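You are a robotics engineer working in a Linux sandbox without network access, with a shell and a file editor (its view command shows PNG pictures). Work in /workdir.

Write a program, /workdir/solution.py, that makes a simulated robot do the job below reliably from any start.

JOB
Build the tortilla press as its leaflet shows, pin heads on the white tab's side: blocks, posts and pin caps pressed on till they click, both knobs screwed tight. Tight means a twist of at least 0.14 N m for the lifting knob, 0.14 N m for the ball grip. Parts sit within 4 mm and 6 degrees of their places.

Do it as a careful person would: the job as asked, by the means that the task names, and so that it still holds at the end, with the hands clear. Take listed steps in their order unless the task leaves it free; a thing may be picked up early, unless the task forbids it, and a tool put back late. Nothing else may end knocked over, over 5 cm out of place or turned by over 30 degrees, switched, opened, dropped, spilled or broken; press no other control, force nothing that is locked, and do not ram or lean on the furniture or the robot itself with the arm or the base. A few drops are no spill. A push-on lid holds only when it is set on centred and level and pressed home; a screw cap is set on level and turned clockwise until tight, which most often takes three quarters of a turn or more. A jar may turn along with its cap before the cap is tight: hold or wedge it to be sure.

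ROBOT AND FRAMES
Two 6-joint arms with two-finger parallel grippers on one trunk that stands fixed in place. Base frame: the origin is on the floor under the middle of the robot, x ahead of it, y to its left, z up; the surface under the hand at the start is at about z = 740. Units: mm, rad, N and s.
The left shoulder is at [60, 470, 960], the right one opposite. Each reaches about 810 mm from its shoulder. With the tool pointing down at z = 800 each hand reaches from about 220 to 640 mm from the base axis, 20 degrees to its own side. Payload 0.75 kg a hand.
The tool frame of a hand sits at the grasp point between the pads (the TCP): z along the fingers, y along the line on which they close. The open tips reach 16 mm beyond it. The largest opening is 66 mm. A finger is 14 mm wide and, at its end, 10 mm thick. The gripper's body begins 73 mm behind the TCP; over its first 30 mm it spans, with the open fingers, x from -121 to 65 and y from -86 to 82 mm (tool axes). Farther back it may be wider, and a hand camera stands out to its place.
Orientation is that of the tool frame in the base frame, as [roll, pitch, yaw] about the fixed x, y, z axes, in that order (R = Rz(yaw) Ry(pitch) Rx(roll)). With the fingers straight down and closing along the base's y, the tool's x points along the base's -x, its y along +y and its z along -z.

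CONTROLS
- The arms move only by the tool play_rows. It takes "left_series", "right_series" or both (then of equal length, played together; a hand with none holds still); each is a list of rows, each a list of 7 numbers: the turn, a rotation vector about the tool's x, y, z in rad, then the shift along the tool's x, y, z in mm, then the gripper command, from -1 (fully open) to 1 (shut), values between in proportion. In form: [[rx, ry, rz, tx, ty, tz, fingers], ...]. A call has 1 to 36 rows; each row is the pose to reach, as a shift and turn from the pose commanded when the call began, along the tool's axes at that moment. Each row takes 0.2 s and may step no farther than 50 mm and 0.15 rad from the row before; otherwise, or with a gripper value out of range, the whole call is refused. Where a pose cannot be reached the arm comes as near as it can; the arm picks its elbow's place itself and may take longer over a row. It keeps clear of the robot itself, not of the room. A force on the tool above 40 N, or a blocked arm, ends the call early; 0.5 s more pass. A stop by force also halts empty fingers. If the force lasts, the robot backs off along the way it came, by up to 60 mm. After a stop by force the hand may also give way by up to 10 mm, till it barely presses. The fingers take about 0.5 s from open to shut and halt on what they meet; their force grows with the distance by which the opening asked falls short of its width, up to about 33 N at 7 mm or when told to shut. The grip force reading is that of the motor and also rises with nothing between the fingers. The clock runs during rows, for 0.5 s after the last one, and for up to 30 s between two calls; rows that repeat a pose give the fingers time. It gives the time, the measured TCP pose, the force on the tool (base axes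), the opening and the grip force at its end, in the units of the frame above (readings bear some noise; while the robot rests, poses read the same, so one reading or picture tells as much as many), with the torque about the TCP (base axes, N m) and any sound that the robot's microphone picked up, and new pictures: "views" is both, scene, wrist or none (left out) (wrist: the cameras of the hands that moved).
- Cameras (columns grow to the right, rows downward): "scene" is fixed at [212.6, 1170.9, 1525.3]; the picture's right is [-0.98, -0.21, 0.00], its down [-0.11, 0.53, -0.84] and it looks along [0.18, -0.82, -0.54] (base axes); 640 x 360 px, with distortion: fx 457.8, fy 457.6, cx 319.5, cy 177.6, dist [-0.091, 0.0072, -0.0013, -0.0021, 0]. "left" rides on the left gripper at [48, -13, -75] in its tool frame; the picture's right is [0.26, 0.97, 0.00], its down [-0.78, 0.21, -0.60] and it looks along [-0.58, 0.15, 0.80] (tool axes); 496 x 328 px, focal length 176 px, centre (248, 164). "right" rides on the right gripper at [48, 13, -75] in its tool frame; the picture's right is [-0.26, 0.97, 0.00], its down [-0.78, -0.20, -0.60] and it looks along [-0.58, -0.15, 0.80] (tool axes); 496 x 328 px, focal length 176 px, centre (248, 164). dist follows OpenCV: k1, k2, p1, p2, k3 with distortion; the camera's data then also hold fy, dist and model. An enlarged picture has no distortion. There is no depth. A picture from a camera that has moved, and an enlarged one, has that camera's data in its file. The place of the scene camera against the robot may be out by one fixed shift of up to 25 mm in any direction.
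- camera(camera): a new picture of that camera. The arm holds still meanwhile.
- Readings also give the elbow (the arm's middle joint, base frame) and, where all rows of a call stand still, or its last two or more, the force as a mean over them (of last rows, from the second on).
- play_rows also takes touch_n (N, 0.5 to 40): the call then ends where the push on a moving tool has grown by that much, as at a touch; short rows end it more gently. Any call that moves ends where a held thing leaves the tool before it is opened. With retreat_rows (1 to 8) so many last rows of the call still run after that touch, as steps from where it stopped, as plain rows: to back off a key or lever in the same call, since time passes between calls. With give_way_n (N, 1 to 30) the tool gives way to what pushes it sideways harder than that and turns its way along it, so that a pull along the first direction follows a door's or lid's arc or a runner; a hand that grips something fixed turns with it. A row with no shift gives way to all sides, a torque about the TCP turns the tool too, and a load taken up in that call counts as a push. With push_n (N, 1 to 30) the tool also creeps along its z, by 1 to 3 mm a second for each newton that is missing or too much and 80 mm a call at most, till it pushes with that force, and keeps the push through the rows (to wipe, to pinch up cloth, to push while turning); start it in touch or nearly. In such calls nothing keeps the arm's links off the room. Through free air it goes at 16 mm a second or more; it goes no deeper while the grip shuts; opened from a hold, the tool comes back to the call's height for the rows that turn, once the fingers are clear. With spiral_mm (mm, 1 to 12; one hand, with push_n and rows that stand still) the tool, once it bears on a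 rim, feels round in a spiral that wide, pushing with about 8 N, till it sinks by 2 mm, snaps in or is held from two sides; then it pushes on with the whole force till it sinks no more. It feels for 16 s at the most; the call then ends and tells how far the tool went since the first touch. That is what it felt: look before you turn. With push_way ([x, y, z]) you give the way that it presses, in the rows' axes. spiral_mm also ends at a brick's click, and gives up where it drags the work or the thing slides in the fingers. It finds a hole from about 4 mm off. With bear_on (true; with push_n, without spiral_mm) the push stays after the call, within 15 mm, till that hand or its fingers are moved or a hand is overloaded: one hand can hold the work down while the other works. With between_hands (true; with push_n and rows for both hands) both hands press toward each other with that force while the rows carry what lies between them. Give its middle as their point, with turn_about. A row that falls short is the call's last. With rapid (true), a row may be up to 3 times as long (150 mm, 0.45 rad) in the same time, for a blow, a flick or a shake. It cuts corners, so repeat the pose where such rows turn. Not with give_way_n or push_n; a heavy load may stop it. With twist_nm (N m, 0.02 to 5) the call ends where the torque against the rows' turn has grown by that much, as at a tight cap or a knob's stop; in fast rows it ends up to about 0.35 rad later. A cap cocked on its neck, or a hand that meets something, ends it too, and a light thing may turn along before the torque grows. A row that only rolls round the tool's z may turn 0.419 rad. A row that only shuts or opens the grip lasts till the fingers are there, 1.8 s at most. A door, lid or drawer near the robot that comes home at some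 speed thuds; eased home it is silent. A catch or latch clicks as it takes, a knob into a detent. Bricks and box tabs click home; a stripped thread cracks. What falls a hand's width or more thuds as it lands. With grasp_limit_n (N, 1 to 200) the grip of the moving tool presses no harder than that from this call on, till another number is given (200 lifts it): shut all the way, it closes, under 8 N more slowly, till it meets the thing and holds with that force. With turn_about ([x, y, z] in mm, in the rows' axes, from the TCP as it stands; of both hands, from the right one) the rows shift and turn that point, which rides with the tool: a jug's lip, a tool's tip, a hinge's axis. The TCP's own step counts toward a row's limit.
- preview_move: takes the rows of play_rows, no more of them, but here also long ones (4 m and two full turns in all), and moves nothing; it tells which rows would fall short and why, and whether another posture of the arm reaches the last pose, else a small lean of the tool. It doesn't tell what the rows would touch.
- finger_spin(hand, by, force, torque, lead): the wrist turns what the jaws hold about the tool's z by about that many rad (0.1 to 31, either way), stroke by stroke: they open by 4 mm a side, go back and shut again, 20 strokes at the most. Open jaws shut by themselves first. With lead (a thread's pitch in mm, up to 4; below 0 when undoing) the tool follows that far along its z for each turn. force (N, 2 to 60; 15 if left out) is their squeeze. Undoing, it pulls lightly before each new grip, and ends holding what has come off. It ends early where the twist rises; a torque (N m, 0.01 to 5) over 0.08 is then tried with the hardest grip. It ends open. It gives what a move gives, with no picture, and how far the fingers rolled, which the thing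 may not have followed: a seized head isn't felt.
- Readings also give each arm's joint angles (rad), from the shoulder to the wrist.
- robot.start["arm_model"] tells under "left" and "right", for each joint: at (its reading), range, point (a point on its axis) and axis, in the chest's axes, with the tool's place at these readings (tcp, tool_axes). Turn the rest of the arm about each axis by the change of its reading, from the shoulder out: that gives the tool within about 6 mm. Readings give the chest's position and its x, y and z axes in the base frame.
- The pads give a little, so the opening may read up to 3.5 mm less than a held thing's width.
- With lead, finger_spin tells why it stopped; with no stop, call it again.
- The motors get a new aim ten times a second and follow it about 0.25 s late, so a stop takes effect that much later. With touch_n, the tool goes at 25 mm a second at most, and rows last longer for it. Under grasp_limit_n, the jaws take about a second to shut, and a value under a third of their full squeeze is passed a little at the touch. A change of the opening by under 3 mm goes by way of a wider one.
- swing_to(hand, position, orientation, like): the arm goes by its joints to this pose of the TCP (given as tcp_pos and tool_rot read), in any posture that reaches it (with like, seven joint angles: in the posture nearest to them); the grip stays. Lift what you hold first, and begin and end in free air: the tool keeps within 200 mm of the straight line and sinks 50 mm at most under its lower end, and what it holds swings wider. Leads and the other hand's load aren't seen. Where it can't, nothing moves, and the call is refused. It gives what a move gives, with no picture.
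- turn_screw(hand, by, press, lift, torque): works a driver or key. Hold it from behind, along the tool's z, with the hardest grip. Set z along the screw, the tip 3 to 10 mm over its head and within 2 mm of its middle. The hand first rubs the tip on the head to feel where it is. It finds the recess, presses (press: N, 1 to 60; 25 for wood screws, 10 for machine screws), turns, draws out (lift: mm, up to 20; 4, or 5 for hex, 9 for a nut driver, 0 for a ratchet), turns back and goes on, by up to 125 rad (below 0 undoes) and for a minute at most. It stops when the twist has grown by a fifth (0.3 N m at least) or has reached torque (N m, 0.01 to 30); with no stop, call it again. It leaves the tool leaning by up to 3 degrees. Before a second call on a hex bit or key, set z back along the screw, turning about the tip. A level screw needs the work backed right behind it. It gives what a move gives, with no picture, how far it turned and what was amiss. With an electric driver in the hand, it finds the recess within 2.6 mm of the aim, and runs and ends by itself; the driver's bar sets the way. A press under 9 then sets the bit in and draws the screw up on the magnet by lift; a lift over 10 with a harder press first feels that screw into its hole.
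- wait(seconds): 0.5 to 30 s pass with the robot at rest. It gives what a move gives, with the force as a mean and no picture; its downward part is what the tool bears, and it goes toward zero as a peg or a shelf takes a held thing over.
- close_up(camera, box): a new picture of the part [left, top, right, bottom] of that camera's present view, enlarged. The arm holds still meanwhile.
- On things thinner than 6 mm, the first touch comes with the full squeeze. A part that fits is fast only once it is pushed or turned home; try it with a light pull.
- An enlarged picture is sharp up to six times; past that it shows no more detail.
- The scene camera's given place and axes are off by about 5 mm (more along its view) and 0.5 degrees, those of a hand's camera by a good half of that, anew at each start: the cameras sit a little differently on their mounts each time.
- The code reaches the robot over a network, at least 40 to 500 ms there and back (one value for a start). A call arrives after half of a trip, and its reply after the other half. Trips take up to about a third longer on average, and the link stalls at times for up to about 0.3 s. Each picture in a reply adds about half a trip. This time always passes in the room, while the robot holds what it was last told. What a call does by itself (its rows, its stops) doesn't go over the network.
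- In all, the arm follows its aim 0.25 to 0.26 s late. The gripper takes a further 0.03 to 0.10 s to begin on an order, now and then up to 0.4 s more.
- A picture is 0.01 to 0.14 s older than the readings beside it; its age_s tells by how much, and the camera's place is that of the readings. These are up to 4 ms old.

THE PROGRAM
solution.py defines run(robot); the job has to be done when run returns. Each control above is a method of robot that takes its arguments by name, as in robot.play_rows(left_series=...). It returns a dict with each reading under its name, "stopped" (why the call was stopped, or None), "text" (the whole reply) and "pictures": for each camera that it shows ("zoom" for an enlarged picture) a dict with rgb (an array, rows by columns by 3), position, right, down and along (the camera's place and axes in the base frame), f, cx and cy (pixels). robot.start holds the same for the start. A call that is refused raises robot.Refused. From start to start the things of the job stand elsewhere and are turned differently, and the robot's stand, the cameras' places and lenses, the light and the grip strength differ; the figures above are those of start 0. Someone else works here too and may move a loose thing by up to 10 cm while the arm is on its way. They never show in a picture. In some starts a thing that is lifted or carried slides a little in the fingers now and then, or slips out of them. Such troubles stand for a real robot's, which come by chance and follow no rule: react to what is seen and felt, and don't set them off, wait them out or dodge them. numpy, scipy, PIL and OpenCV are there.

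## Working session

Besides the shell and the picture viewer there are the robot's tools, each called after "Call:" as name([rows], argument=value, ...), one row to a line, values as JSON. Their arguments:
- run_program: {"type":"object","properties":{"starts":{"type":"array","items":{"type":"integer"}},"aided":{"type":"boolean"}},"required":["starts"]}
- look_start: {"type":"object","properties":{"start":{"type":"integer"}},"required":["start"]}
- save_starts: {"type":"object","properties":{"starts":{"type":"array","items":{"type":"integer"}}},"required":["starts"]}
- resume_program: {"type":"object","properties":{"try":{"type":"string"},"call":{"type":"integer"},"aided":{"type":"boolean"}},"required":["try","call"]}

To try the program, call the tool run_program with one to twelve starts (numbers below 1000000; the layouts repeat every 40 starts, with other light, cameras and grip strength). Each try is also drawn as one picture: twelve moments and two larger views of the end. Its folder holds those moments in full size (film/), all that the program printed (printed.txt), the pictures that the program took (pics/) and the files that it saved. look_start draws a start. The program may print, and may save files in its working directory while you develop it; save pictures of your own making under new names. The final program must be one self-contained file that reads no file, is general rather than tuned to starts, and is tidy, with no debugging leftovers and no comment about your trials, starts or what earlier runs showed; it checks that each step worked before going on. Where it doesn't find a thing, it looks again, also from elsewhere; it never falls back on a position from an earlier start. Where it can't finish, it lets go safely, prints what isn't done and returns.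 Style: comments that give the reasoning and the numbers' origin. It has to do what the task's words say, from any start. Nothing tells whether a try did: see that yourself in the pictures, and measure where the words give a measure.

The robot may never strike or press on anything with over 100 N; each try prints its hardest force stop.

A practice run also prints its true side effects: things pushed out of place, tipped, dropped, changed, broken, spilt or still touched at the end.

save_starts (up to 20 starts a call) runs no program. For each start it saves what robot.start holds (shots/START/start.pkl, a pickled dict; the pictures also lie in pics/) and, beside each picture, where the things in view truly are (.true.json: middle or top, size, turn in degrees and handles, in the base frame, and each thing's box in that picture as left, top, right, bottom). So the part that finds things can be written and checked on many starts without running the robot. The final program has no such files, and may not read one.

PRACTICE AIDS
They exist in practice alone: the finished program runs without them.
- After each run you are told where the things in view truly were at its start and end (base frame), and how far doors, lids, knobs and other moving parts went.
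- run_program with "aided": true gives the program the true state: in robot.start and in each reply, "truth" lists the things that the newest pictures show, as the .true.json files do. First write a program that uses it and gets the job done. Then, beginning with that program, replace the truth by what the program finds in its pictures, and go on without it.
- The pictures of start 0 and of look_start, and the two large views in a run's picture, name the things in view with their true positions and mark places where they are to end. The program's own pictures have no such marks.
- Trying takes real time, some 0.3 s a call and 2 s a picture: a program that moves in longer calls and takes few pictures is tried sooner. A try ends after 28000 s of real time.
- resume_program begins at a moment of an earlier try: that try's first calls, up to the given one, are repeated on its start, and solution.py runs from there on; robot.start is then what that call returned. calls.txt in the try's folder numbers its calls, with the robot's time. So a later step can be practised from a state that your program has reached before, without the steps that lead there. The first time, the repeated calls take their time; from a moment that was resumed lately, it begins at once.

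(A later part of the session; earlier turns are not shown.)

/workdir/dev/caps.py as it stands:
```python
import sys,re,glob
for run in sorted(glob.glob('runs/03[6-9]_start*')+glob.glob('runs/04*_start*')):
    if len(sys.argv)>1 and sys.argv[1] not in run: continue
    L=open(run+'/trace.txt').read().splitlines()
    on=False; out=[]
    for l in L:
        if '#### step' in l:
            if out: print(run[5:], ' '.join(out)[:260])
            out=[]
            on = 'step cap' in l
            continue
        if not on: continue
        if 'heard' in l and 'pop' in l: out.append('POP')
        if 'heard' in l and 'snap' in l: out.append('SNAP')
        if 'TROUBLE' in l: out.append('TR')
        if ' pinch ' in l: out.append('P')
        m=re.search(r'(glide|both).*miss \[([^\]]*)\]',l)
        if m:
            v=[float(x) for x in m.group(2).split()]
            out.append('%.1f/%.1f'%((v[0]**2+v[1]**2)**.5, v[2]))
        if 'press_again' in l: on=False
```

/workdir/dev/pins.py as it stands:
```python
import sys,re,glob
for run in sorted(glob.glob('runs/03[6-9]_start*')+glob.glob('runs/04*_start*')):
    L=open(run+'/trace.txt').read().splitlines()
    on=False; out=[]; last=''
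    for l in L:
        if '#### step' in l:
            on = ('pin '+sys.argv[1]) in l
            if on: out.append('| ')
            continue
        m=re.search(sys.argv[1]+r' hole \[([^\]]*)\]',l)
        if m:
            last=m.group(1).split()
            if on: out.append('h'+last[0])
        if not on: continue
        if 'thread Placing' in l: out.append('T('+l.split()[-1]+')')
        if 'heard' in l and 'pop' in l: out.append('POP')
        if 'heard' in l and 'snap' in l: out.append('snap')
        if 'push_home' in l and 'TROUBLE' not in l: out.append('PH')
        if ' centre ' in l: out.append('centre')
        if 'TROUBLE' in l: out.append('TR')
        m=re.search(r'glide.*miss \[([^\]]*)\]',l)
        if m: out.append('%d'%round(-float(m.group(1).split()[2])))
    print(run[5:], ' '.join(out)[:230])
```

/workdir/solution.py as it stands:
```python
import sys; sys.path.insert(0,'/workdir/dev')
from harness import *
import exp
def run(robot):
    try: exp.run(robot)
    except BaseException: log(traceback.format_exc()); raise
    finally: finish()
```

Call:
run_program(starts=[200,203,207,212,216,221,296,283,289], aided=true)

```text
start 200: the program ran to its end; ended at 291 s after 217 calls; force stops 0; side effects: none; picture: runs/040_start200/film.png
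truly, at the start (base frame, mm): press base middle [390.0, 134.0, 756.0], turned -94.0 degrees; pressing disc middle [525.0, 363.0, 751.0], turned -85.0 degrees; top plate middle [347.0, 360.0, 759.0], turned 88.0 degrees; press lever middle [555.0, 131.0, 756.0], turned -101.0 degrees; long pin middle [533.0, -49.0, 758.0], turned 90.0 degrees; short pin middle [522.0, -83.0, 758.0], turned 90.0 degrees; hinge block middle [651.0, -144.0, 753.0], turned -23.0 degrees; hinge block middle [449.0, -32.0, 753.0], turned 87.0 degrees; lever post middle [401.0, -62.0, 773.0], turned -91.0 degrees; lever post middle [306.0, -100.0, 773.0], turned 25.0 degrees; pin cap middle [529.0, -116.0, 757.0], turned 90.0 degrees; pin cap middle [529.0, -150.0, 757.0], turned 90.0 degrees; lifting knob middle [358.0, -156.0, 750.0], turned 95.0 degrees; ball grip middle [429.0, -183.0, 759.0], turned 23.0 degrees; pin rest middle [529.0, -99.0, 748.0], turned -90.0 degrees; tortilla press leaflet middle [764.0, 203.0, 873.0], turned -94.0 degrees
truly, at the end (base frame, mm): press base middle [390.0, 134.0, 756.0], turned -94.0 degrees; pressing disc middle [525.0, 366.0, 751.0], turned -85.0 degrees; top plate middle [347.0, 360.0, 759.0], turned 88.0 degrees; press lever middle [539.0, 218.0, 756.0], turned -48.0 degrees; long pin middle [533.0, -49.0, 758.0], turned 90.0 degrees; short pin middle [522.0, -83.0, 758.0], turned 90.0 degrees; hinge block middle [449.0, -32.0, 753.0], turned 87.0 degrees; lever post middle [401.0, -62.0, 773.0], turned -91.0 degrees; lever post middle [306.0, -100.0, 773.0], turned 25.0 degrees; pin cap middle [529.0, -150.0, 757.0], turned 90.0 degrees; lifting knob middle [358.0, -156.0, 750.0], turned 95.0 degrees; ball grip middle [429.0, -183.0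, 759.0], turned 23.0 degrees; sieve disc middle [350.0, 585.0, 751.0], turned 90.0 degrees; mill paddle middle [485.0, 580.0, 786.0], turned 120.0 degrees; thumb nut middle [505.0, 670.0, 749.0], turned 90.0 degrees; mill crank middle [585.0, 609.0, 760.0], turned -90.0 degrees
calls 217 clock 290.9 real 292 cpu 48

start 203: the program ran to its end; ended at 309 s after 206 calls; force stops 0; side effects: none; picture: runs/040_start203/film.png
truly, at the start (base frame, mm): press base middle [406.0, 100.0, 756.0], turned -91.0 degrees; pressing disc middle [599.0, 410.0, 751.0], turned -109.0 degrees; top plate middle [360.0, 368.0, 759.0], turned -80.0 degrees; press lever middle [547.0, 164.0, 756.0], turned -87.0 degrees; long pin middle [534.0, -61.0, 758.0], turned 98.0 degrees; short pin middle [528.0, -96.0, 758.0], turned 98.0 degrees; hinge block middle [363.0, -193.0, 753.0], turned 72.0 degrees; hinge block middle [419.0, -209.0, 753.0], turned -41.0 degrees; lever post middle [642.0, -174.0, 773.0], turned 6.0 degrees; lever post middle [295.0, -44.0, 773.0], turned 59.0 degrees; pin cap middle [539.0, -128.0, 757.0], turned 98.0 degrees; pin cap middle [544.0, -162.0, 757.0], turned 98.0 degrees; lifting knob middle [300.0, -112.0, 750.0], turned -52.0 degrees; ball grip middle [380.0, -95.0, 759.0], turned 43.0 degrees; pin rest middle [537.0, -111.0, 748.0], turned -82.0 degrees; tortilla press leaflet middle [758.0, 87.0, 873.0], turned -96.0 degrees
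truly, at the end (base frame, mm): press base middle [406.0, 100.0, 756.0], turned -91.0 degrees; pressing disc middle [599.0, 410.0, 751.0], turned -109.0 degrees; top plate middle [360.0, 368.0, 759.0], turned -80.0 degrees; press lever middle [535.0, 310.0, 750.0], turned 108.0 degrees; long pin middle [534.0, -61.0, 758.0], turned 98.0 degrees; short pin middle [528.0, -96.0, 758.0], turned 98.0 degrees; hinge block middle [363.0, -193.0, 753.0], turned 72.0 degrees; hinge block middle [419.0, -209.0, 753.0], turned -41.0 degrees; lever post middle [642.0, -174.0, 773.0], turned 6.0 degrees; lever post middle [295.0, -44.0, 773.0], turned 59.0 degrees; pin cap middle [539.0, -128.0, 757.0], turned 98.0 degrees; pin cap middle [544.0, -162.0, 757.0], turned 98.0 degrees; lifting knob middle [300.0, -112.0, 750.0], turned -52.0 degrees; ball grip middle [380.0, -95.0, 759.0], turned 43.0 degrees; sieve disc middle [350.0, 585.0, 751.0], turned 90.0 degrees; mill paddle middle [485.0, 580.0, 786.0], turned 120.0 degrees
calls 206 clock 309.0 real 293 cpu 40

start 207: the program ran to its end; ended at 304 s after 182 calls; force stops 0; side effects: none; picture: runs/040_start207/film.png
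truly, at the start (base frame, mm): press base middle [418.0, 113.0, 756.0], turned -92.0 degrees; pressing disc middle [673.0, 372.0, 751.0], turned 87.0 degrees; top plate middle [410.0, 391.0, 759.0], turned -89.0 degrees; press lever middle [556.0, 181.0, 756.0], turned -90.0 degrees; long pin middle [529.0, -59.0, 758.0], turned 90.0 degrees; short pin middle [518.0, -93.0, 758.0], turned 90.0 degrees; hinge block middle [348.0, -51.0, 753.0], turned -12.0 degrees; hinge block middle [289.0, -20.0, 753.0], turned -88.0 degrees; lever post middle [616.0, -125.0, 773.0], turned 54.0 degrees; lever post middle [396.0, -166.0, 773.0], turned 73.0 degrees; pin cap middle [525.0, -127.0, 757.0], turned 90.0 degrees; pin cap middle [525.0, -161.0, 757.0], turned 90.0 degrees; lifting knob middle [361.0, -113.0, 750.0], turned 84.0 degrees; ball grip middle [492.0, -211.0, 759.0], turned 75.0 degrees; pin rest middle [525.0, -110.0, 748.0], turned -90.0 degrees
truly, at the end (base frame, mm): press base middle [418.0, 113.0, 756.0], turned -92.0 degrees; pressing disc middle [673.0, 372.0, 751.0], turned 87.0 degrees; top plate middle [410.0, 391.0, 759.0], turned -89.0 degrees; press lever middle [547.0, 182.0, 756.0], turned 89.0 degrees; long pin middle [529.0, -59.0, 758.0], turned 90.0 degrees; short pin middle [518.0, -93.0, 758.0], turned 90.0 degrees; hinge block middle [348.0, -51.0, 753.0], turned -12.0 degrees; hinge block middle [289.0, -20.0, 753.0], turned -88.0 degrees; lever post middle [396.0, -166.0, 773.0], turned 73.0 degrees; pin cap middle [525.0, -127.0, 757.0], turned 90.0 degrees; pin cap middle [525.0, -161.0, 757.0], turned 90.0 degrees; lifting knob middle [361.0, -113.0, 750.0], turned 84.0 degrees; ball grip middle [492.0, -211.0, 759.0],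 turned 75.0 degrees; sieve disc middle [350.0, 585.0, 751.0], turned 90.0 degrees; mill paddle middle [485.0, 580.0, 786.0], turned 120.0 degrees; thumb nut middle [505.0, 670.0, 749.0], turned 90.0 degrees
calls 182 clock 303.5 real 285 cpu 36

start 212: the program ran to its end; ended at 301 s after 203 calls; force stops 1, the hardest at 40 N; side effects: none; picture: runs/040_start212/film.png
truly, at the start (base frame, mm): press base middle [352.0, 48.0, 756.0], turned -92.0 degrees; pressing disc middle [499.0, 290.0, 751.0], turned -90.0 degrees; top plate middle [328.0, 335.0, 759.0], turned -88.0 degrees; press lever middle [494.0, 92.0, 756.0], turned -74.0 degrees; long pin middle [438.0, -115.0, 758.0], turned 97.0 degrees; short pin middle [431.0, -150.0, 758.0], turned 97.0 degrees; hinge block middle [570.0, -84.0, 753.0], turned 95.0 degrees; hinge block middle [337.0, -212.0, 753.0], turned -145.0 degrees; lever post middle [343.0, -129.0, 773.0], turned -99.0 degrees; lever post middle [273.0, -190.0, 773.0], turned -82.0 degrees; pin cap middle [442.0, -182.0, 757.0], turned 97.0 degrees; pin cap middle [446.0, -216.0, 757.0], turned 97.0 degrees; lifting knob middle [556.0, -236.0, 750.0], turned -11.0 degrees; ball grip middle [662.0, -153.0, 759.0], turned 102.0 degrees; pin rest middle [440.0, -165.0, 748.0], turned -83.0 degrees; tortilla press leaflet middle [719.0, 113.0, 873.0], turned -88.0 degrees
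truly, at the end (base frame, mm): press base middle [352.0, 47.0, 756.0], turned -92.0 degrees; pressing disc middle [499.0, 290.0, 751.0], turned -90.0 degrees; top plate middle [328.0, 335.0, 759.0], turned -88.0 degrees; press lever middle [486.0, 82.0, 750.0], turned -90.0 degrees; long pin middle [438.0, -115.0, 758.0], turned 97.0 degrees; short pin middle [431.0, -150.0, 758.0], turned 97.0 degrees; hinge block middle [570.0, -84.0, 753.0], turned 95.0 degrees; hinge block middle [337.0, -212.0, 753.0], turned -145.0 degrees; lever post middle [343.0, -129.0, 773.0], turned -99.0 degrees; lever post middle [273.0, -190.0, 773.0], turned -82.0 degrees; pin cap middle [442.0, -182.0, 757.0], turned 97.0 degrees; pin cap middle [446.0, -216.0, 757.0], turned 97.0 degrees; lifting knob middle [556.0, -236.0, 750.0], turned -11.0 degrees; ball grip middle [662.0, -153.0, 759.0], turned 102.0 degrees; sieve disc middle [300.0, 535.0, 751.0], turned 90.0 degrees; mill paddle middle [435.0, 530.0, 786.0], turned 120.0 degrees
calls 203 clock 300.6 real 278 cpu 36

start 216: the program ran to its end; ended at 88 s after 75 calls; force stops 0; side effects: none; picture: runs/040_start216/film.png
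truly, at the start (base frame, mm): press base middle [395.0, 215.0, 756.0], turned -90.0 degrees; pressing disc middle [555.0, 430.0, 751.0], turned -83.0 degrees; top plate middle [369.0, 482.0, 759.0], turned -96.0 degrees; press lever middle [567.0, 207.0, 756.0], turned -69.0 degrees; long pin middle [533.0, 31.0, 758.0], turned 108.0 degrees; short pin middle [533.0, -4.0, 758.0], turned 108.0 degrees; hinge block middle [303.0, 4.0, 753.0], turned 49.0 degrees; hinge block middle [428.0, 21.0, 753.0], turned 16.0 degrees; lever post middle [286.0, 303.0, 773.0], turned -86.0 degrees; lever post middle [422.0, -64.0, 773.0], turned -90.0 degrees; pin cap middle [550.0, -34.0, 757.0], turned 108.0 degrees; pin cap middle [561.0, -66.0, 757.0], turned 108.0 degrees; lifting knob middle [291.0, -100.0, 750.0], turned -74.0 degrees; ball grip middle [355.0, -73.0, 759.0], turned 141.0 degrees; pin rest middle [545.0, -18.0, 748.0], turned -72.0 degrees
truly, at the end (base frame, mm): press base middle [395.0, 215.0, 756.0], turned -90.0 degrees; pressing disc middle [555.0, 430.0, 751.0], turned -83.0 degrees; top plate middle [369.0, 482.0, 759.0], turned -96.0 degrees; press lever middle [543.0, 268.0, 756.0], turned -69.0 degrees; long pin middle [533.0, 31.0, 758.0], turned 108.0 degrees; short pin middle [533.0, -4.0, 758.0], turned 108.0 degrees; hinge block middle [303.0, 4.0, 753.0], turned 49.0 degrees; hinge block middle [428.0, 21.0, 753.0], turned 16.0 degrees; lever post middle [286.0, 303.0, 773.0], turned -86.0 degrees; lever post middle [422.0, -64.0, 773.0], turned -90.0 degrees; pin cap middle [550.0, -34.0, 757.0], turned 108.0 degrees; pin cap middle [561.0, -66.0, 757.0], turned 108.0 degrees; lifting knob middle [291.0, -100.0, 750.0], turned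 -74.0 degrees; ball grip middle [355.0, -73.0, 759.0], turned 141.0 degrees; sieve disc middle [350.0, 685.0, 751.0], turned 90.0 degrees; mill paddle middle [485.0, 680.0, 786.0], turned 120.0 degrees
calls 75 clock 88.3 real 110 cpu 28

start 221: the program ran to its end; ended at 254 s after 195 calls; force stops 0; side effects: none; picture: runs/040_start221/film.png
truly, at the start (base frame, mm): press base middle [386.0, 165.0, 756.0], turned -95.0 degrees; pressing disc middle [518.0, 415.0, 751.0], turned -85.0 degrees; top plate middle [321.0, 404.0, 759.0], turned -96.0 degrees; press lever middle [515.0, 143.0, 756.0], turned -90.0 degrees; long pin middle [479.0, -10.0, 758.0], turned 90.0 degrees; short pin middle [468.0, -44.0, 758.0], turned 90.0 degrees; hinge block middle [371.0, -134.0, 753.0], turned -77.0 degrees; hinge block middle [285.0, -126.0, 753.0], turned 92.0 degrees; lever post middle [358.0, -16.0, 773.0], turned 168.0 degrees; lever post middle [576.0, 53.0, 773.0], turned 119.0 degrees; pin cap middle [475.0, -77.0, 757.0], turned 90.0 degrees; pin cap middle [475.0, -111.0, 757.0], turned 90.0 degrees; lifting knob middle [335.0, -67.0, 750.0], turned -145.0 degrees; ball grip middle [283.0, -46.0, 759.0], turned -115.0 degrees; pin rest middle [475.0, -60.0, 748.0], turned -90.0 degrees; tortilla press leaflet middle [714.0, 87.0, 873.0], turned -92.0 degrees
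truly, at the end (base frame, mm): press base middle [386.0, 165.0, 756.0], turned -95.0 degrees; pressing disc middle [518.0, 415.0, 751.0], turned -85.0 degrees; top plate middle [321.0, 404.0, 759.0], turned -96.0 degrees; press lever middle [452.0, 537.0, 756.0], turned 1.0 degrees; long pin middle [479.0, -10.0, 758.0], turned 90.0 degrees; short pin middle [468.0, -44.0, 758.0], turned 90.0 degrees; hinge block middle [371.0, -134.0, 753.0], turned -77.0 degrees; lever post middle [358.0, -16.0, 773.0], turned 168.0 degrees; pin cap middle [475.0, -77.0, 757.0], turned 90.0 degrees; pin cap middle [475.0, -111.0, 757.0], turned 90.0 degrees; lifting knob middle [335.0, -67.0, 750.0], turned -145.0 degrees; mill paddle middle [435.0, 630.0, 786.0], turned 120.0 degrees; sieve disc middle [300.0, 635.0, 751.0], turned 90.0 degrees; mill crank middle [535.0, 659.0, 760.0], turned -90.0 degrees; thumb nut middle [455.0, 720.0, 749.0], turned 90.0 degrees; cast iron pot middle [335.0, 815.0, 778.0], turned -90.0 degrees
calls 195 clock 253.5 real 249 cpu 35

start 296: the program ran to its end; ended at 1996 s after 1146 calls; force stops 0; side effects: none; picture: runs/040_start296/film.png
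truly, at the start (base frame, mm): press base middle [395.0, 215.0, 756.0], turned -90.0 degrees; pressing disc middle [555.0, 430.0, 751.0], turned -83.0 degrees; top plate middle [369.0, 482.0, 759.0], turned -96.0 degrees; press lever middle [567.0, 206.0, 756.0], turned -69.0 degrees; long pin middle [533.0, 31.0, 758.0], turned 108.0 degrees; short pin middle [533.0, -4.0, 758.0], turned 108.0 degrees; hinge block middle [303.0, 4.0, 753.0], turned 49.0 degrees; hinge block middle [428.0, 21.0, 753.0], turned 16.0 degrees; lever post middle [286.0, 303.0, 773.0], turned -86.0 degrees; lever post middle [422.0, -64.0, 773.0], turned -90.0 degrees; pin cap middle [550.0, -34.0, 757.0], turned 108.0 degrees; pin cap middle [561.0, -66.0, 757.0], turned 108.0 degrees; lifting knob middle [291.0, -100.0, 750.0], turned -74.0 degrees; ball grip middle [355.0, -73.0, 759.0], turned 141.0 degrees; pin rest middle [545.0, -18.0, 748.0], turned -72.0 degrees
truly, at the end (base frame, mm): press base middle [394.0, 115.0, 756.0], turned -50.0 degrees; pressing disc middle [382.0, 105.0, 770.0], turned -50.0 degrees; top plate middle [383.0, 127.0, 783.0], turned -50.0 degrees; press lever middle [387.0, 124.0, 818.0], turned -50.0 degrees; long pin middle [333.0, 185.0, 772.0], turned 131.0 degrees; short pin middle [452.0, 44.0, 811.0], turned 130.0 degrees; hinge block middle [312.0, 165.0, 775.0], turned -50.0 degrees; hinge block middle [357.0, 204.0, 775.0], turned -50.0 degrees; lever post middle [468.0, 57.0, 795.0], turned -49.0 degrees; lever post middle [439.0, 32.0, 795.0], turned 130.0 degrees; pin cap middle [480.0, 67.0, 811.0], turned 130.0 degrees; pin cap middle [369.0, 215.0, 772.0], turned 131.0 degrees; lifting knob middle [379.0, 50.0, 792.0], turned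 -78.0 degrees; ball grip middle [324.0, 199.0, 842.0], turned 54.0 degrees; sieve disc middle [350.0, 685.0, 751.0], turned 90.0 degrees; mill paddle middle [485.0, 680.0, 786.0], turned 120.0 degrees
push the short pin in: the short pin has popped a block or post loose on its way in
press cap 1 on: the cap doesn't click onto the short pin
The tortilla press is built.
calls 1146 clock 1995.7 real 1657 cpu 172

start 283: the program ran to its end; ended at 1804 s after 1060 calls; force stops 0; side effects: none; picture: runs/040_start283/film.png
truly, at the start (base frame, mm): press base middle [406.0, 100.0, 756.0], turned -91.0 degrees; pressing disc middle [599.0, 410.0, 751.0], turned -109.0 degrees; top plate middle [360.0, 367.0, 759.0], turned -80.0 degrees; press lever middle [547.0, 164.0, 756.0], turned -87.0 degrees; long pin middle [534.0, -61.0, 758.0], turned 98.0 degrees; short pin middle [528.0, -97.0, 758.0], turned 98.0 degrees; hinge block middle [363.0, -193.0, 753.0], turned 71.0 degrees; hinge block middle [419.0, -209.0, 753.0], turned -41.0 degrees; lever post middle [642.0, -175.0, 773.0], turned 6.0 degrees; lever post middle [295.0, -44.0, 773.0], turned 59.0 degrees; pin cap middle [539.0, -129.0, 757.0], turned 98.0 degrees; pin cap middle [544.0, -162.0, 757.0], turned 98.0 degrees; lifting knob middle [300.0, -112.0, 750.0], turned -52.0 degrees; ball grip middle [380.0, -95.0, 759.0], turned 43.0 degrees; pin rest middle [537.0, -112.0, 748.0], turned -82.0 degrees
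truly, at the end (base frame, mm): press base middle [435.0, 177.0, 756.0], turned -33.0 degrees; pressing disc middle [427.0, 162.0, 770.0], turned -33.0 degrees; top plate middle [422.0, 185.0, 783.0], turned -33.0 degrees; press lever middle [425.0, 183.0, 818.0], turned -33.0 degrees; long pin middle [357.0, 225.0, 772.0], turned 147.0 degrees; short pin middle [511.0, 126.0, 811.0], turned 147.0 degrees; hinge block middle [374.0, 251.0, 775.0], turned 147.0 degrees; hinge block middle [341.0, 201.0, 775.0], turned 147.0 degrees; lever post middle [502.0, 111.0, 795.0], turned 147.0 degrees; lever post middle [523.0, 143.0, 795.0], turned 147.0 degrees; pin cap middle [531.0, 157.0, 811.0], turned 147.0 degrees; pin cap middle [383.0, 265.0, 772.0], turned 147.0 degrees; lifting knob middle [441.0, 111.0, 792.0], turned -144.0 degrees; ball grip middle [343.0, 237.0, 842.0], turned 140.0 degrees; sieve disc middle [350.0, 585.0, 751.0], turned 90.0 degrees; mill paddle middle [485.0, 580.0, 786.0], turned 120.0 degrees
push the short pin in: the short pin has popped a block or post loose on its way in
The tortilla press is built.
calls 1060 clock 1803.8 real 1486 cpu 127

start 289: the program ran to its end; ended at 1817 s after 1257 calls; force stops 0; side effects: none; picture: runs/040_start289/film.png
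truly, at the start (base frame, mm): press base middle [427.0, 119.0, 756.0], turned -89.0 degrees; pressing disc middle [551.0, 355.0, 751.0], turned -105.0 degrees; top plate middle [344.0, 384.0, 759.0], turned -95.0 degrees; press lever middle [596.0, 101.0, 756.0], turned -114.0 degrees; long pin middle [514.0, -51.0, 758.0], turned 81.0 degrees; short pin middle [498.0, -83.0, 758.0], turned 81.0 degrees; hinge block middle [317.0, 56.0, 753.0], turned -76.0 degrees; hinge block middle [326.0, -92.0, 753.0], turned 54.0 degrees; lever post middle [605.0, -45.0, 773.0], turned -131.0 degrees; lever post middle [483.0, -215.0, 773.0], turned -62.0 degrees; pin cap middle [499.0, -117.0, 757.0], turned 81.0 degrees; pin cap middle [494.0, -150.0, 757.0], turned 81.0 degrees; lifting knob middle [391.0, -121.0, 750.0], turned 177.0 degrees; ball grip middle [393.0, -217.0, 759.0], turned 128.0 degrees; pin rest middle [502.0, -100.0, 748.0], turned -99.0 degrees; tortilla press leaflet middle [774.0, 127.0, 873.0], turned -90.0 degrees
truly, at the end (base frame, mm): press base middle [406.0, 134.0, 756.0], turned -32.0 degrees; pressing disc middle [399.0, 121.0, 770.0], turned -33.0 degrees; top plate middle [394.0, 142.0, 783.0], turned -32.0 degrees; press lever middle [398.0, 139.0, 818.0], turned -32.0 degrees; long pin middle [328.0, 182.0, 772.0], turned 148.0 degrees; short pin middle [484.0, 84.0, 811.0], turned 148.0 degrees; hinge block middle [344.0, 209.0, 775.0], turned 148.0 degrees; hinge block middle [312.0, 158.0, 775.0], turned -31.0 degrees; lever post middle [494.0, 102.0, 795.0], turned 147.0 degrees; lever post middle [474.0, 70.0, 795.0], turned -32.0 degrees; pin cap middle [503.0, 115.0, 811.0], turned 148.0 degrees; pin cap middle [353.0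, 222.0, 772.0], turned 148.0 degrees; lifting knob middle [414.0, 69.0, 792.0], turned -21.0 degrees; ball grip middle [316.0, 191.0, 842.0], turned 79.0 degrees; sieve disc middle [350.0, 585.0, 751.0], turned 90.0 degrees; mill paddle middle [485.0, 580.0, 786.0], turned 120.0 degrees
press post 1 on: something is in the hand's way
lay the lever between the posts: the lever has slid in the fingers
lay the lever between the posts: the lever is not where it was
push the short pin in: the short pin has popped a block or post loose on its way in
press cap 2 on: something is in the hand's way
press cap 2 on: something is in the hand's way
The tortilla press is built.
calls 1257 clock 1816.7 real 1519 cpu 153
```

```bash
cd /workdir; for s in 200 203 207 212 216 221; do echo == $s; grep 'TIPPED\|ROLLED\|TROUBLE\|roll_up\|FOUND lever\|best.*lever\|lever best\|!!' runs/040_start$s/trace.txt | cut -c1-190; done
```

```text
== 200
  56   36.9  fit lever best 1/2 sup 0.91 sur 0.7 det 0.64 n 361 d [-1.7 -0.5 -0.7] [ 0.2 -0.  -2. ] sd [0.57 0.21 0.92] [0.2 0.4 0.1]
  57   36.9  FOUND lever [553.8 129.7 755.7] [553.8 129.7 739.9]z[-0.  0.  1.] yaw -100.3
 114  119.9  fit lever best 0/6 sup 0.89 sur 2.2 det 0.75 n 365 d [-6.9 -0.3 -1.9] [0.5 0.1 0.3] sd [0.24 0.29 0.1 ] [0.2 0.1 0.3]
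 115  119.9  FOUND lever [532.2 129.6 749.8] [547.2 134.3 749.9]z[-0.96 -0.29 -0.  ] yaw -72.8
 115  119.9 TIPPED found [ 0.  1. -0.] [532.2 129.6 749.8] meant [-0.01  1.   -0.01] [529.3 126.4 749.1]
 115  119.9 roll_up  lever12
 131  150.9  !! Trouble('the lever lies on its side, and there was no room to roll it up') 
 131  150.9 #### TROUBLE the lever lies on its side, and there was no room to roll it up
 132  153.7 roll_up  lever12
 148  178.8  !! Trouble('the lever lies on its side, and there was no room to roll it up') 
 148  178.8 #### TROUBLE the lever lies on its side, and there was no room to roll it up
 149  181.6 roll_up  lever12
 161  205.7 ROLLED [-0. -0.  1.] [('lever', [548.0, 225.0, 756.0], -53.0, 0, [740.0, 772.0], {})]
 176  230.2  fit lever best 0/6 sup 0.63 sur 3.9 det 0.40 n 309 d [ 1.9 -1.5  2.7] [-1.5 -0.1 -0.6] sd [0.77 0.18 0.91] [0.3 0.4 0.1]
 178  230.2  fit lever best 0/5 sup 0.52 sur 4.6 det 0.01 n 368 d [-1.2 -1.9  1.3] [-1.9  0.  -0.6] sd [0.55 0.15 0.7 ] [0.3 0.4 0.1]
 183  237.2  fit lever best 0/6 sup 0.00 sur 6.9 det 0.08 n 273 d [-2.6  4.  -0.3] [-2.6  1.1  0.5] sd [0.37 0.81 0.16] [0.4 0.1 0.4]
 198  258.2  fit lever best 1/6 sup 0.57 sur 1.1 det 0.43 n 389 d [ 3.6 -0.  -0.7] [ 0.2 -0.3 -0.7] sd [0.26 0.28 0.48] [0.3 0.4 0.2]
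 203  263.9  fit lever best 4/6 sup 0.61 sur 1.7 det 0.57 n 302 d [ 0.  -3.7  1.8] [-0.1  2.  -0.1] sd [0.22 0.7  0.11] [0.3 0.1 0.3]
 204  263.9  FOUND lever [560.9 233.8 750.1] [548.8 223.6 750.1]z[0.76 0.64 0.  ] yaw -49.8
 204  263.9 TIPPED found [-0. -1.  0.] [560.9 233.8 750.1] meant [-0. -1. -0.] [569.5 239.2 750.5]
 204  263.9 roll_up  lever12
 215  284.9 ROLLED [-0.01  0.01  1.  ] [('lever', [539.0, 218.0, 756.0], -48.0, 0, [740.0, 772.0], {})]
== 203
  56   44.6  fit lever best 0/2 sup 0.88 sur 2.2 det 0.64 n 361 d [-6.   0.3 -4.6] [ 0.2 -0.1  1.2] sd [0.53 0.36 0.89] [0.2 0.4 0.2]
  57   44.6  FOUND lever [538.9 166.6 755.5] [538.9 166.7 739.7]z[-0. -0.  1.] yaw -87.1
  81   81.4  fit lever best 4/6 sup 0.92 sur 1.8 det 0.79 n 376 d [-3.9  0.6  0. ] [ 0.6 -0.9  0.3] sd [0.27 0.24 0.09] [0.2 0.1 0.3]
  82   81.4  FOUND lever [521.4 166.3 749.9] [537.2 166.6 750. ]z[-1.   -0.02 -0.  ] yaw -89.0
  82   81.4 TIPPED found [ 0.  1. -0.] [521.4 166.3 749.9] meant [-0.  1. -0.] [513.  165.5 749.6]
  82   81.4 roll_up  lever12
 100  120.9  !! Trouble('the lever lies on its side, and there was no room to roll it up') 
 100  120.9 #### TROUBLE the lever lies on its side, and there was no room to roll it up
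 101  124.0 roll_up  lever12
 117  148.6  !! Trouble('the lever lies on its side, and there was no room to roll it up') 
 117  148.6 #### TROUBLE the lever lies on its side, and there was no room to roll it up
 118  151.7 roll_up  lever12
 134  176.1  !! Trouble('the lever lies on its side, and there was no room to roll it up') 
 134  176.1 #### TROUBLE the lever lies on its side, and there was no room to roll it up
 135  179.1 roll_up  lever12
 151  203.9  !! Trouble('the lever lies on its side, and there was no room to roll it up') 
 151  203.9 #### TROUBLE the lever lies on its side, and there was no room to roll it up
 152  206.9 ROLLED [-0.01  1.    0.  ] [('lever', [484.0, 409.0, 750.0], 126.0, 90, [740.0, 760.0], {})]
 204  300.2  !! Trouble("something is in the hand's way") 
 204  300.2 #### TROUBLE something is in the hand's way
== 207
  51   54.4  fit lever best 1/2 sup 0.88 sur 4.0 det 0.68 n 385 d [-5.7  7.1 -9.4] [-0.5 -0.2 -1.4] sd [0.58 0.35 0.84] [0.2 0.4 0.2]
  52   54.4  FOUND lever [561.6 180.8 755.3] [561.5 180.9 739.5]z[ 0. -0.  1.] yaw -89.7
 123  190.8  !! Trouble('the fingers missed the lever') 
 123  190.8 #### TROUBLE the fingers missed the lever
 180  297.3  !! Trouble('the fingers missed the lever') 
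 180  297.3 #### TROUBLE the fingers missed the lever
== 212
  19    4.0 fit lever best 0/2 sup 0.87 sur 3.0 det 0.65 n 246 d [ 0.7  6.1 -6.4] [-0.3 -0.1 -0.5] sd [0.2  0.61 1.2 ] [0.3 0.3 0.2]
  20    4.0 FOUND lever [502.9  94.2 755.4] [502.8  94.3 739.6]z[0. 0. 1.] yaw -73.7
  74   75.7  fit lever best 3/6 sup 0.87 sur 1.9 det 0.71 n 366 d [-0.5  1.6 -2.2] [0.3 1.9 0.7] sd [0.25 0.29 0.1 ] [0.2 0.1 0.3]
  75   75.7  FOUND lever [476.3  84.7 750. ] [491.6  88.5 750. ]z[-0.97 -0.24 -0.  ] yaw -75.9
  75   75.7 TIPPED found [ 0.01  1.   -0.  ] [476.3  84.7 750. ] meant [-0.  1.  0.] [474.4  83.3 749.7]
  75   75.7 roll_up  lever12
  91  106.1  !! Trouble('the lever lies on its side, and there was no room to roll it up') 
  91  106.1 #### TROUBLE the lever lies on its side, and there was no room to roll it up
  92  109.1 roll_up  lever12
 108  133.0  !! Trouble('the lever lies on its side, and there was no room to roll it up') 
 108  133.0 #### TROUBLE the lever lies on its side, and there was no room to roll it up
 109  136.0 roll_up  lever12
 126  162.1  !! Trouble('the lever lies on its side, and there was no room to roll it up') 
 126  162.1 #### TROUBLE the lever lies on its side, and there was no room to roll it up
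 127  165.2 roll_up  lever12
 143  188.6  !! Trouble('the lever lies on its side, and there was no room to roll it up') 
 143  188.6 #### TROUBLE the lever lies on its side, and there was no room to roll it up
 144  191.5 ROLLED [ 0.  1. -0.] [('lever', [486.0, 83.0, 750.0], -90.0, 90, [740.0, 760.0], {})]
 201  291.5   !! Trouble('the arm was stopped: stopped in row 8 (left hand): the force on the tool passed its limit at 40 N (the readings are from after the stop); the commanded pose is now 
 201  291.5  !! Trouble('the arm was stopped: stopped in row 8 (left hand): the force on the tool passed its limit at 40 N (the readings are from after the stop); the commanded pose is now t
 201  291.5 #### TROUBLE the arm was stopped: stopped in row 8 (left hand): the force on the tool passed its limit at 40 N (the readings are from after the stop); the commanded pose is now t
== 216
  54   47.7  fit lever best 1/2 sup 0.90 sur 2.0 det 0.77 n 396 d [-6.4  5.6 -1. ] [ 0.3  0.3 -0.8] sd [0.23 0.35 0.44] [0.3 0.3 0.2]
  55   47.7  FOUND lever [564.2 208.6 755.6] [564.3 208.8 739.8]z[-0. -0.  1.] yaw -68.8
  68   68.9  !! Trouble('the fingers missed the lever') 
  68   68.9 #### TROUBLE the fingers missed the lever
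  73   79.1  !! Trouble('the lever is not where it was') 
  73   79.1 #### TROUBLE the lever is not where it was
== 221
  17    7.1 fit lever best 0/2 sup 0.81 sur 1.3 det 0.68 n 371 d [-2.9  2.7 -0. ] [ 0.5 -0.1 -0.3] sd [0.17 0.22 0.34] [0.3 0.3 0.2]
  18    7.1 FOUND lever [517.9 142.8 755.7] [517.9 142.9 739.9]z[-0.  0.  1.] yaw -88.4
 139  155.8  !! Trouble('the lever is not where it was') 
 139  155.8 #### TROUBLE the lever is not where it was
 193  244.5  !! Trouble('the lever is not where it was') 
 193  244.5 #### TROUBLE the lever is not where it was
```

```bash
cd /workdir; python3 dev/pins.py lever | grep 040; python3 dev/pins.py plate | grep 040;  python3 dev/caps.py 040; for s in 296 283 289; do grep 'MISPL\|TROUBLE' runs/040_start$s/trace.txt | cut -c1-200; grep 'reviewed.*lever' runs/040_start$s/trace.txt | sed 's/.*lever hole/hole/' | cut -c1-100| head -12; done
```

```text
040_start200 
040_start203 
040_start207 
040_start212 
040_start216 
040_start221 
040_start283 |  h-1.8 centre h4.4 h3.5 56 49 46 POP 45 46 TR 73 h3. h3.1 snap h3.2 |  h3.1 centre h0.7 h0.7 56 47 44 39 28 23 19 PH h0.1 |  PH h1.1
040_start289 |  h-0.2 centre h3.7 h3.2 56 48 45 POP 39 TR 74 h3.4 h3.3 h3. h3.2 h3.1 h3. h3.3 snap h3.3 |  h3.4 centre h-0.1 h-0.1 56 47 43 39 27 22 18 PH h0.1 |  PH h2.2
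040_start296 |  h-4.7 centre h-3.1 h-4.2 56 48 46 POP 39 TR 72 h-4.3 h-4.1 h-4.3 h-4. h-4.2 h-4. h-4.1 snap h-4.3 |  h-4.3 centre h0.1 h0.2 55 48 43 38 28 24 20 PH h0.1
040_start200 
040_start203 
040_start207 
040_start212 
040_start216 
040_start221 
040_start283 |  h0.9 78 70 65 61 49 36 27 24 20 PH h1.5
040_start289 |  h1.2 78 70 66 60 50 37 28 24 20 PH h1.2
040_start296 |  h0.3 79 71 66 62 50 37 27 22 18 PH h0.3
040_start283 0.9/1.8 P 0.4/-1.5 SNAP 0.8/-1.5 1.1/-1.3
040_start283 0.6/6.5 0.5/6.5 1.8/12.3 0.4/1.9 P 1.2/0.6 SNAP 0.8/-0.5 0.8/-0.7
040_start289 1.5/2.9 P 2.4/1.4 SNAP 2.1/0.8 0.8/0.4
040_start289 TR
040_start289 TR
040_start289 0.9/2.0 P 0.5/-1.1 SNAP 1.1/-1.7 1.3/-2.5
040_start296 0.5/2.0 P 1.4/-0.6 POP 3.3/-0.9 2.6/-1.1 TR 1.4/16.2
040_start296 0.8/1.2 P SNAP 0.8/-0.6 1.0/-0.7
040_start296 0.7/6.7 1.4/6.7 2.4/10.8 0.6/0.8 P SNAP 2.0/-0.4 2.2/-0.5
 502  818.2 MISPLACED [-4.16 -0.05  0.03]
 546  891.6 #### TROUBLE Trouble('the short pin has popped a block or post loose on its way in') thread:336 < pin:300
 775 1286.0 #### TROUBLE Trouble("the cap doesn't click onto the short pin") cap:497
hole [-4.7 -0. ] tail [-4.7 -0.9] TRUE hole [-4.6  0. ] tail [-4.6  0. ] base [392.9 217.1] -89.9
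hole [-4.2 -0.1] tail [-4.1 -2.4] TRUE hole [-4.6  0.8] tail [-4.6 -2.7] base [392.8 217.1] -90.0
hole [-4.3  7.2] tail [-3.8 -6.2] TRUE hole [-4.8  7.1] tail [-4.4 -7. ] base [392.6 217.2] -89.9
hole [-4.1  7.3] tail [-3.7 -6.1] TRUE hole [-4.8  7.1] tail [-4.4 -7. ] base [392.7 217.4] -89.9
hole [-4.3  6.7] tail [-3.9 -6. ] TRUE hole [-4.8  7.1] tail [-4.4 -7. ] base [392.8 217.1] -89.9
hole [-4.   1.1] tail [-4.  -2.5] TRUE hole [-4.6  0.8] tail [-4.6 -2.7] base [392.7 217.5] -89.9
hole [-4.2 -1. ] tail [-4.2  0. ] TRUE hole [-4.6  0. ] tail [-4.6  0. ] base [393.1 217. ] -89.9
hole [-4.  -0.9] tail [-4.   0.2] TRUE hole [-4.6  0. ] tail [-4.6  0. ] base [393.  217.2] -89.9
hole [-4.1 -1. ] tail [-4.1  0.1] TRUE hole [-4.6  0. ] tail [-4.6  0. ] base [392.8 217.2] -89.9
hole [-4.3 -1. ] tail [-4.3 -0.1] TRUE hole [-4.6  0. ] tail [-4.6  0. ] base [392.8 216.9] -90.0
hole [-4.3 -0.9] tail [-4.3 -0.1] TRUE hole [-4.6  0. ] tail [-4.6  0. ] base [392.9 216.8] -90.0
hole [0.2 0.7] tail [0.2 0.6] TRUE hole [0.4 1. ] tail [0.4 1. ] base [392.6 216.7] -90.0
 525  864.0 MISPLACED [ 3.47 -0.24  0.  ]
 554  909.7 #### TROUBLE Trouble('the short pin has popped a block or post loose on its way in') thread:336 < pin:300
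hole [-1.8 -0.9] tail [-1.8 -1.7] TRUE hole [-1.6 -1.2] tail [-1.6 -1.2] base [398.3 101.7] -90.9
hole [ 3.5 -0.2] tail [ 3.5 -3. ] TRUE hole [ 3.4 -0.3] tail [ 3.5 -3.9] base [398.5 101.6] -90.9
hole [3.  1.3] tail [3.  1.5] TRUE hole [3.4 0.9] tail [3.4 0.9] base [398.3 101.3] -90.9
hole [3.1 1.3] tail [3.1 1.4] TRUE hole [3.4 0.9] tail [3.4 0.9] base [398.2 101.5] -90.9
hole [3.2 1.2] tail [3.2 1.3] TRUE hole [3.4 0.9] tail [3.4 0.9] base [398.6 101.3] -90.8
hole [3.1 1.1] tail [3.1 1.2] TRUE hole [3.4 0.9] tail [3.4 0.9] base [398.4 101.5] -90.8
hole [0.7 0.5] tail [ 0.7 -0.8] TRUE hole [ 0.4 -0.2] tail [ 0.4 -0.2] base [398.4 101.5] -90.8
hole [0.1 1. ] tail [0.1 0.1] TRUE hole [ 0.4 -0.2] tail [ 0.4 -0.2] base [398.5 101.6] -90.9
hole [ 1.  -0.7] tail [ 1.  -2.5] TRUE hole [ 1.2 -0.6] tail [ 1.2 -4.1] base [427.5 178.4] -32.3
hole [ 1.1 -0.7] tail [ 1.1 -2.5] TRUE hole [ 1.2 -0.6] tail [ 1.2 -4.1] base [427.5 178.4] -32.3
hole [-2.3 -0.6] tail [-2.3  1.4] TRUE hole [-1.3 -0.4] tail [-1.3 -0.4] base [427.3 178.6] -32.3
hole [-2.2 -0.4] tail [-2.1  1.4] TRUE hole [-1.3 -0.4] tail [-1.3 -0.4] base [427.2 178.5] -32.3
 125  134.1 #### TROUBLE Trouble("something is in the hand's way") close_in:265 < line_up:265 < upright:218
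 480  676.7 #### TROUBLE Trouble('the lever has slid in the fingers') check_load:150 < enter:303 < lever:271
 497  706.2 #### TROUBLE Trouble('the lever is not where it was') spot:67 < come_down:81 < straddle:93 < grasp:98 < pick:113 < fetch:167 < bring:207 < lever:268
 591  831.1 MISPLACED [3.19 0.76 0.01]
 636  894.7 #### TROUBLE Trouble('the short pin has popped a block or post loose on its way in') thread:336 < pin:300
 947 1356.8 #### TROUBLE Trouble("something is in the hand's way") close_in:265 < line_up:265 < cap:480
 975 1391.6 #### TROUBLE Trouble("something is in the hand's way") close_in:265 < line_up:265 < cap:480
hole [-0.2  0.1] tail [-0.2 -0.1] TRUE hole [0.4 0.2] tail [0.4 0.2] base [426.9 118.5] -88.9
hole [3.2 0.8] tail [ 3.2 -0.7] TRUE hole [3.4 0.1] tail [3.4 0.1] base [427.  118.6] -88.9
hole [3.4 7.3] tail [ 3.7 -4. ] TRUE hole [3.3 7.5] tail [ 3.6 -3.1] base [427.4 118.9] -88.7
hole [3.3 7.7] tail [ 3.6 -3.9] TRUE hole [3.3 7.5] tail [ 3.6 -3.1] base [427.3 118.9] -88.8
hole [3.  6.2] tail [ 3.3 -4.6] TRUE hole [3.3 7.5] tail [ 3.6 -3.1] base [427.9 118.8] -88.7
hole [ 3.2 -0.9] tail [3.2 0.3] TRUE hole [3.4 0.1] tail [3.4 0.1] base [427.5 118.3] -88.8
hole [ 3.1 -1.1] tail [3.2 0.4] TRUE hole [3.4 0.1] tail [3.4 0.1] base [427.7 118.6] -88.8
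hole [ 3.  -2.2] tail [ 3.1 -0.6] TRUE hole [3.4 0.1] tail [3.4 0.1] base [428.1 118.6] -88.8
hole [ 3.3 -1.2] tail [3.3 0.2] TRUE hole [3.4 0.1] tail [3.4 0.1] base [428.  118.4] -88.8
hole [ 3.3 -1.2] tail [3.3 1.2] TRUE hole [3.4 0.1] tail [3.4 0.1] base [427.4 118.4] -88.5
hole [ 3.4 -0.3] tail [3.4 0.8] TRUE hole [3.4 0.1] tail [3.4 0.1] base [426.9 118.7] -88.9
hole [-0.1  0.7] tail [-0.1  3.1] TRUE hole [0.4 0.4] tail [0.5 3.9] base [427.2 118.7] -88.9
```

```bash
cd /workdir && ls && ls runs | tail -20 && wc -l src/*.py && cat dev/build.py
```

```text
dev
final.py
keep_011_1
keep_011_2
keep_012_2
layouts.py
mont.py
pics
runs
shots
solution.py
src
start0
tr.sh
v
039_start138
039_start40
039_start42
039_start43
039_start45
039_start51
039_start53
039_start56
039_start59
039_start87
039_start92
040_start200
040_start203
040_start207
040_start212
040_start216
040_start221
040_start283
040_start289
040_start296
   213 src/a_geom.py
   176 src/b_parts.py
   284 src/c_vision.py
   109 src/d_belief.py
   377 src/e_arm.py
   216 src/f_world.py
   504 src/g_plan.py
   478 src/h_skills.py
   271 src/i_find.py
   542 src/k_job.py
  3170 total
"""python3 dev/build.py final|dev : writes solution.py"""
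import sys; sys.path.insert(0,'/workdir/dev')
import load
DRIVER='''import sys; sys.path.insert(0,'/workdir/dev')
from harness import *
import prog
def run(robot):
    trace_all()
    try: prog.run(Proxy(robot))
    except BaseException: log(traceback.format_exc()); raise
    finally: finish()
'''
final=open('/workdir/dev/header.txt').read()+load.source()
open('/workdir/final.py','w').write(final)
open('/workdir/solution.py','w').write(final if sys.argv[1]=='final' else DRIVER)
```

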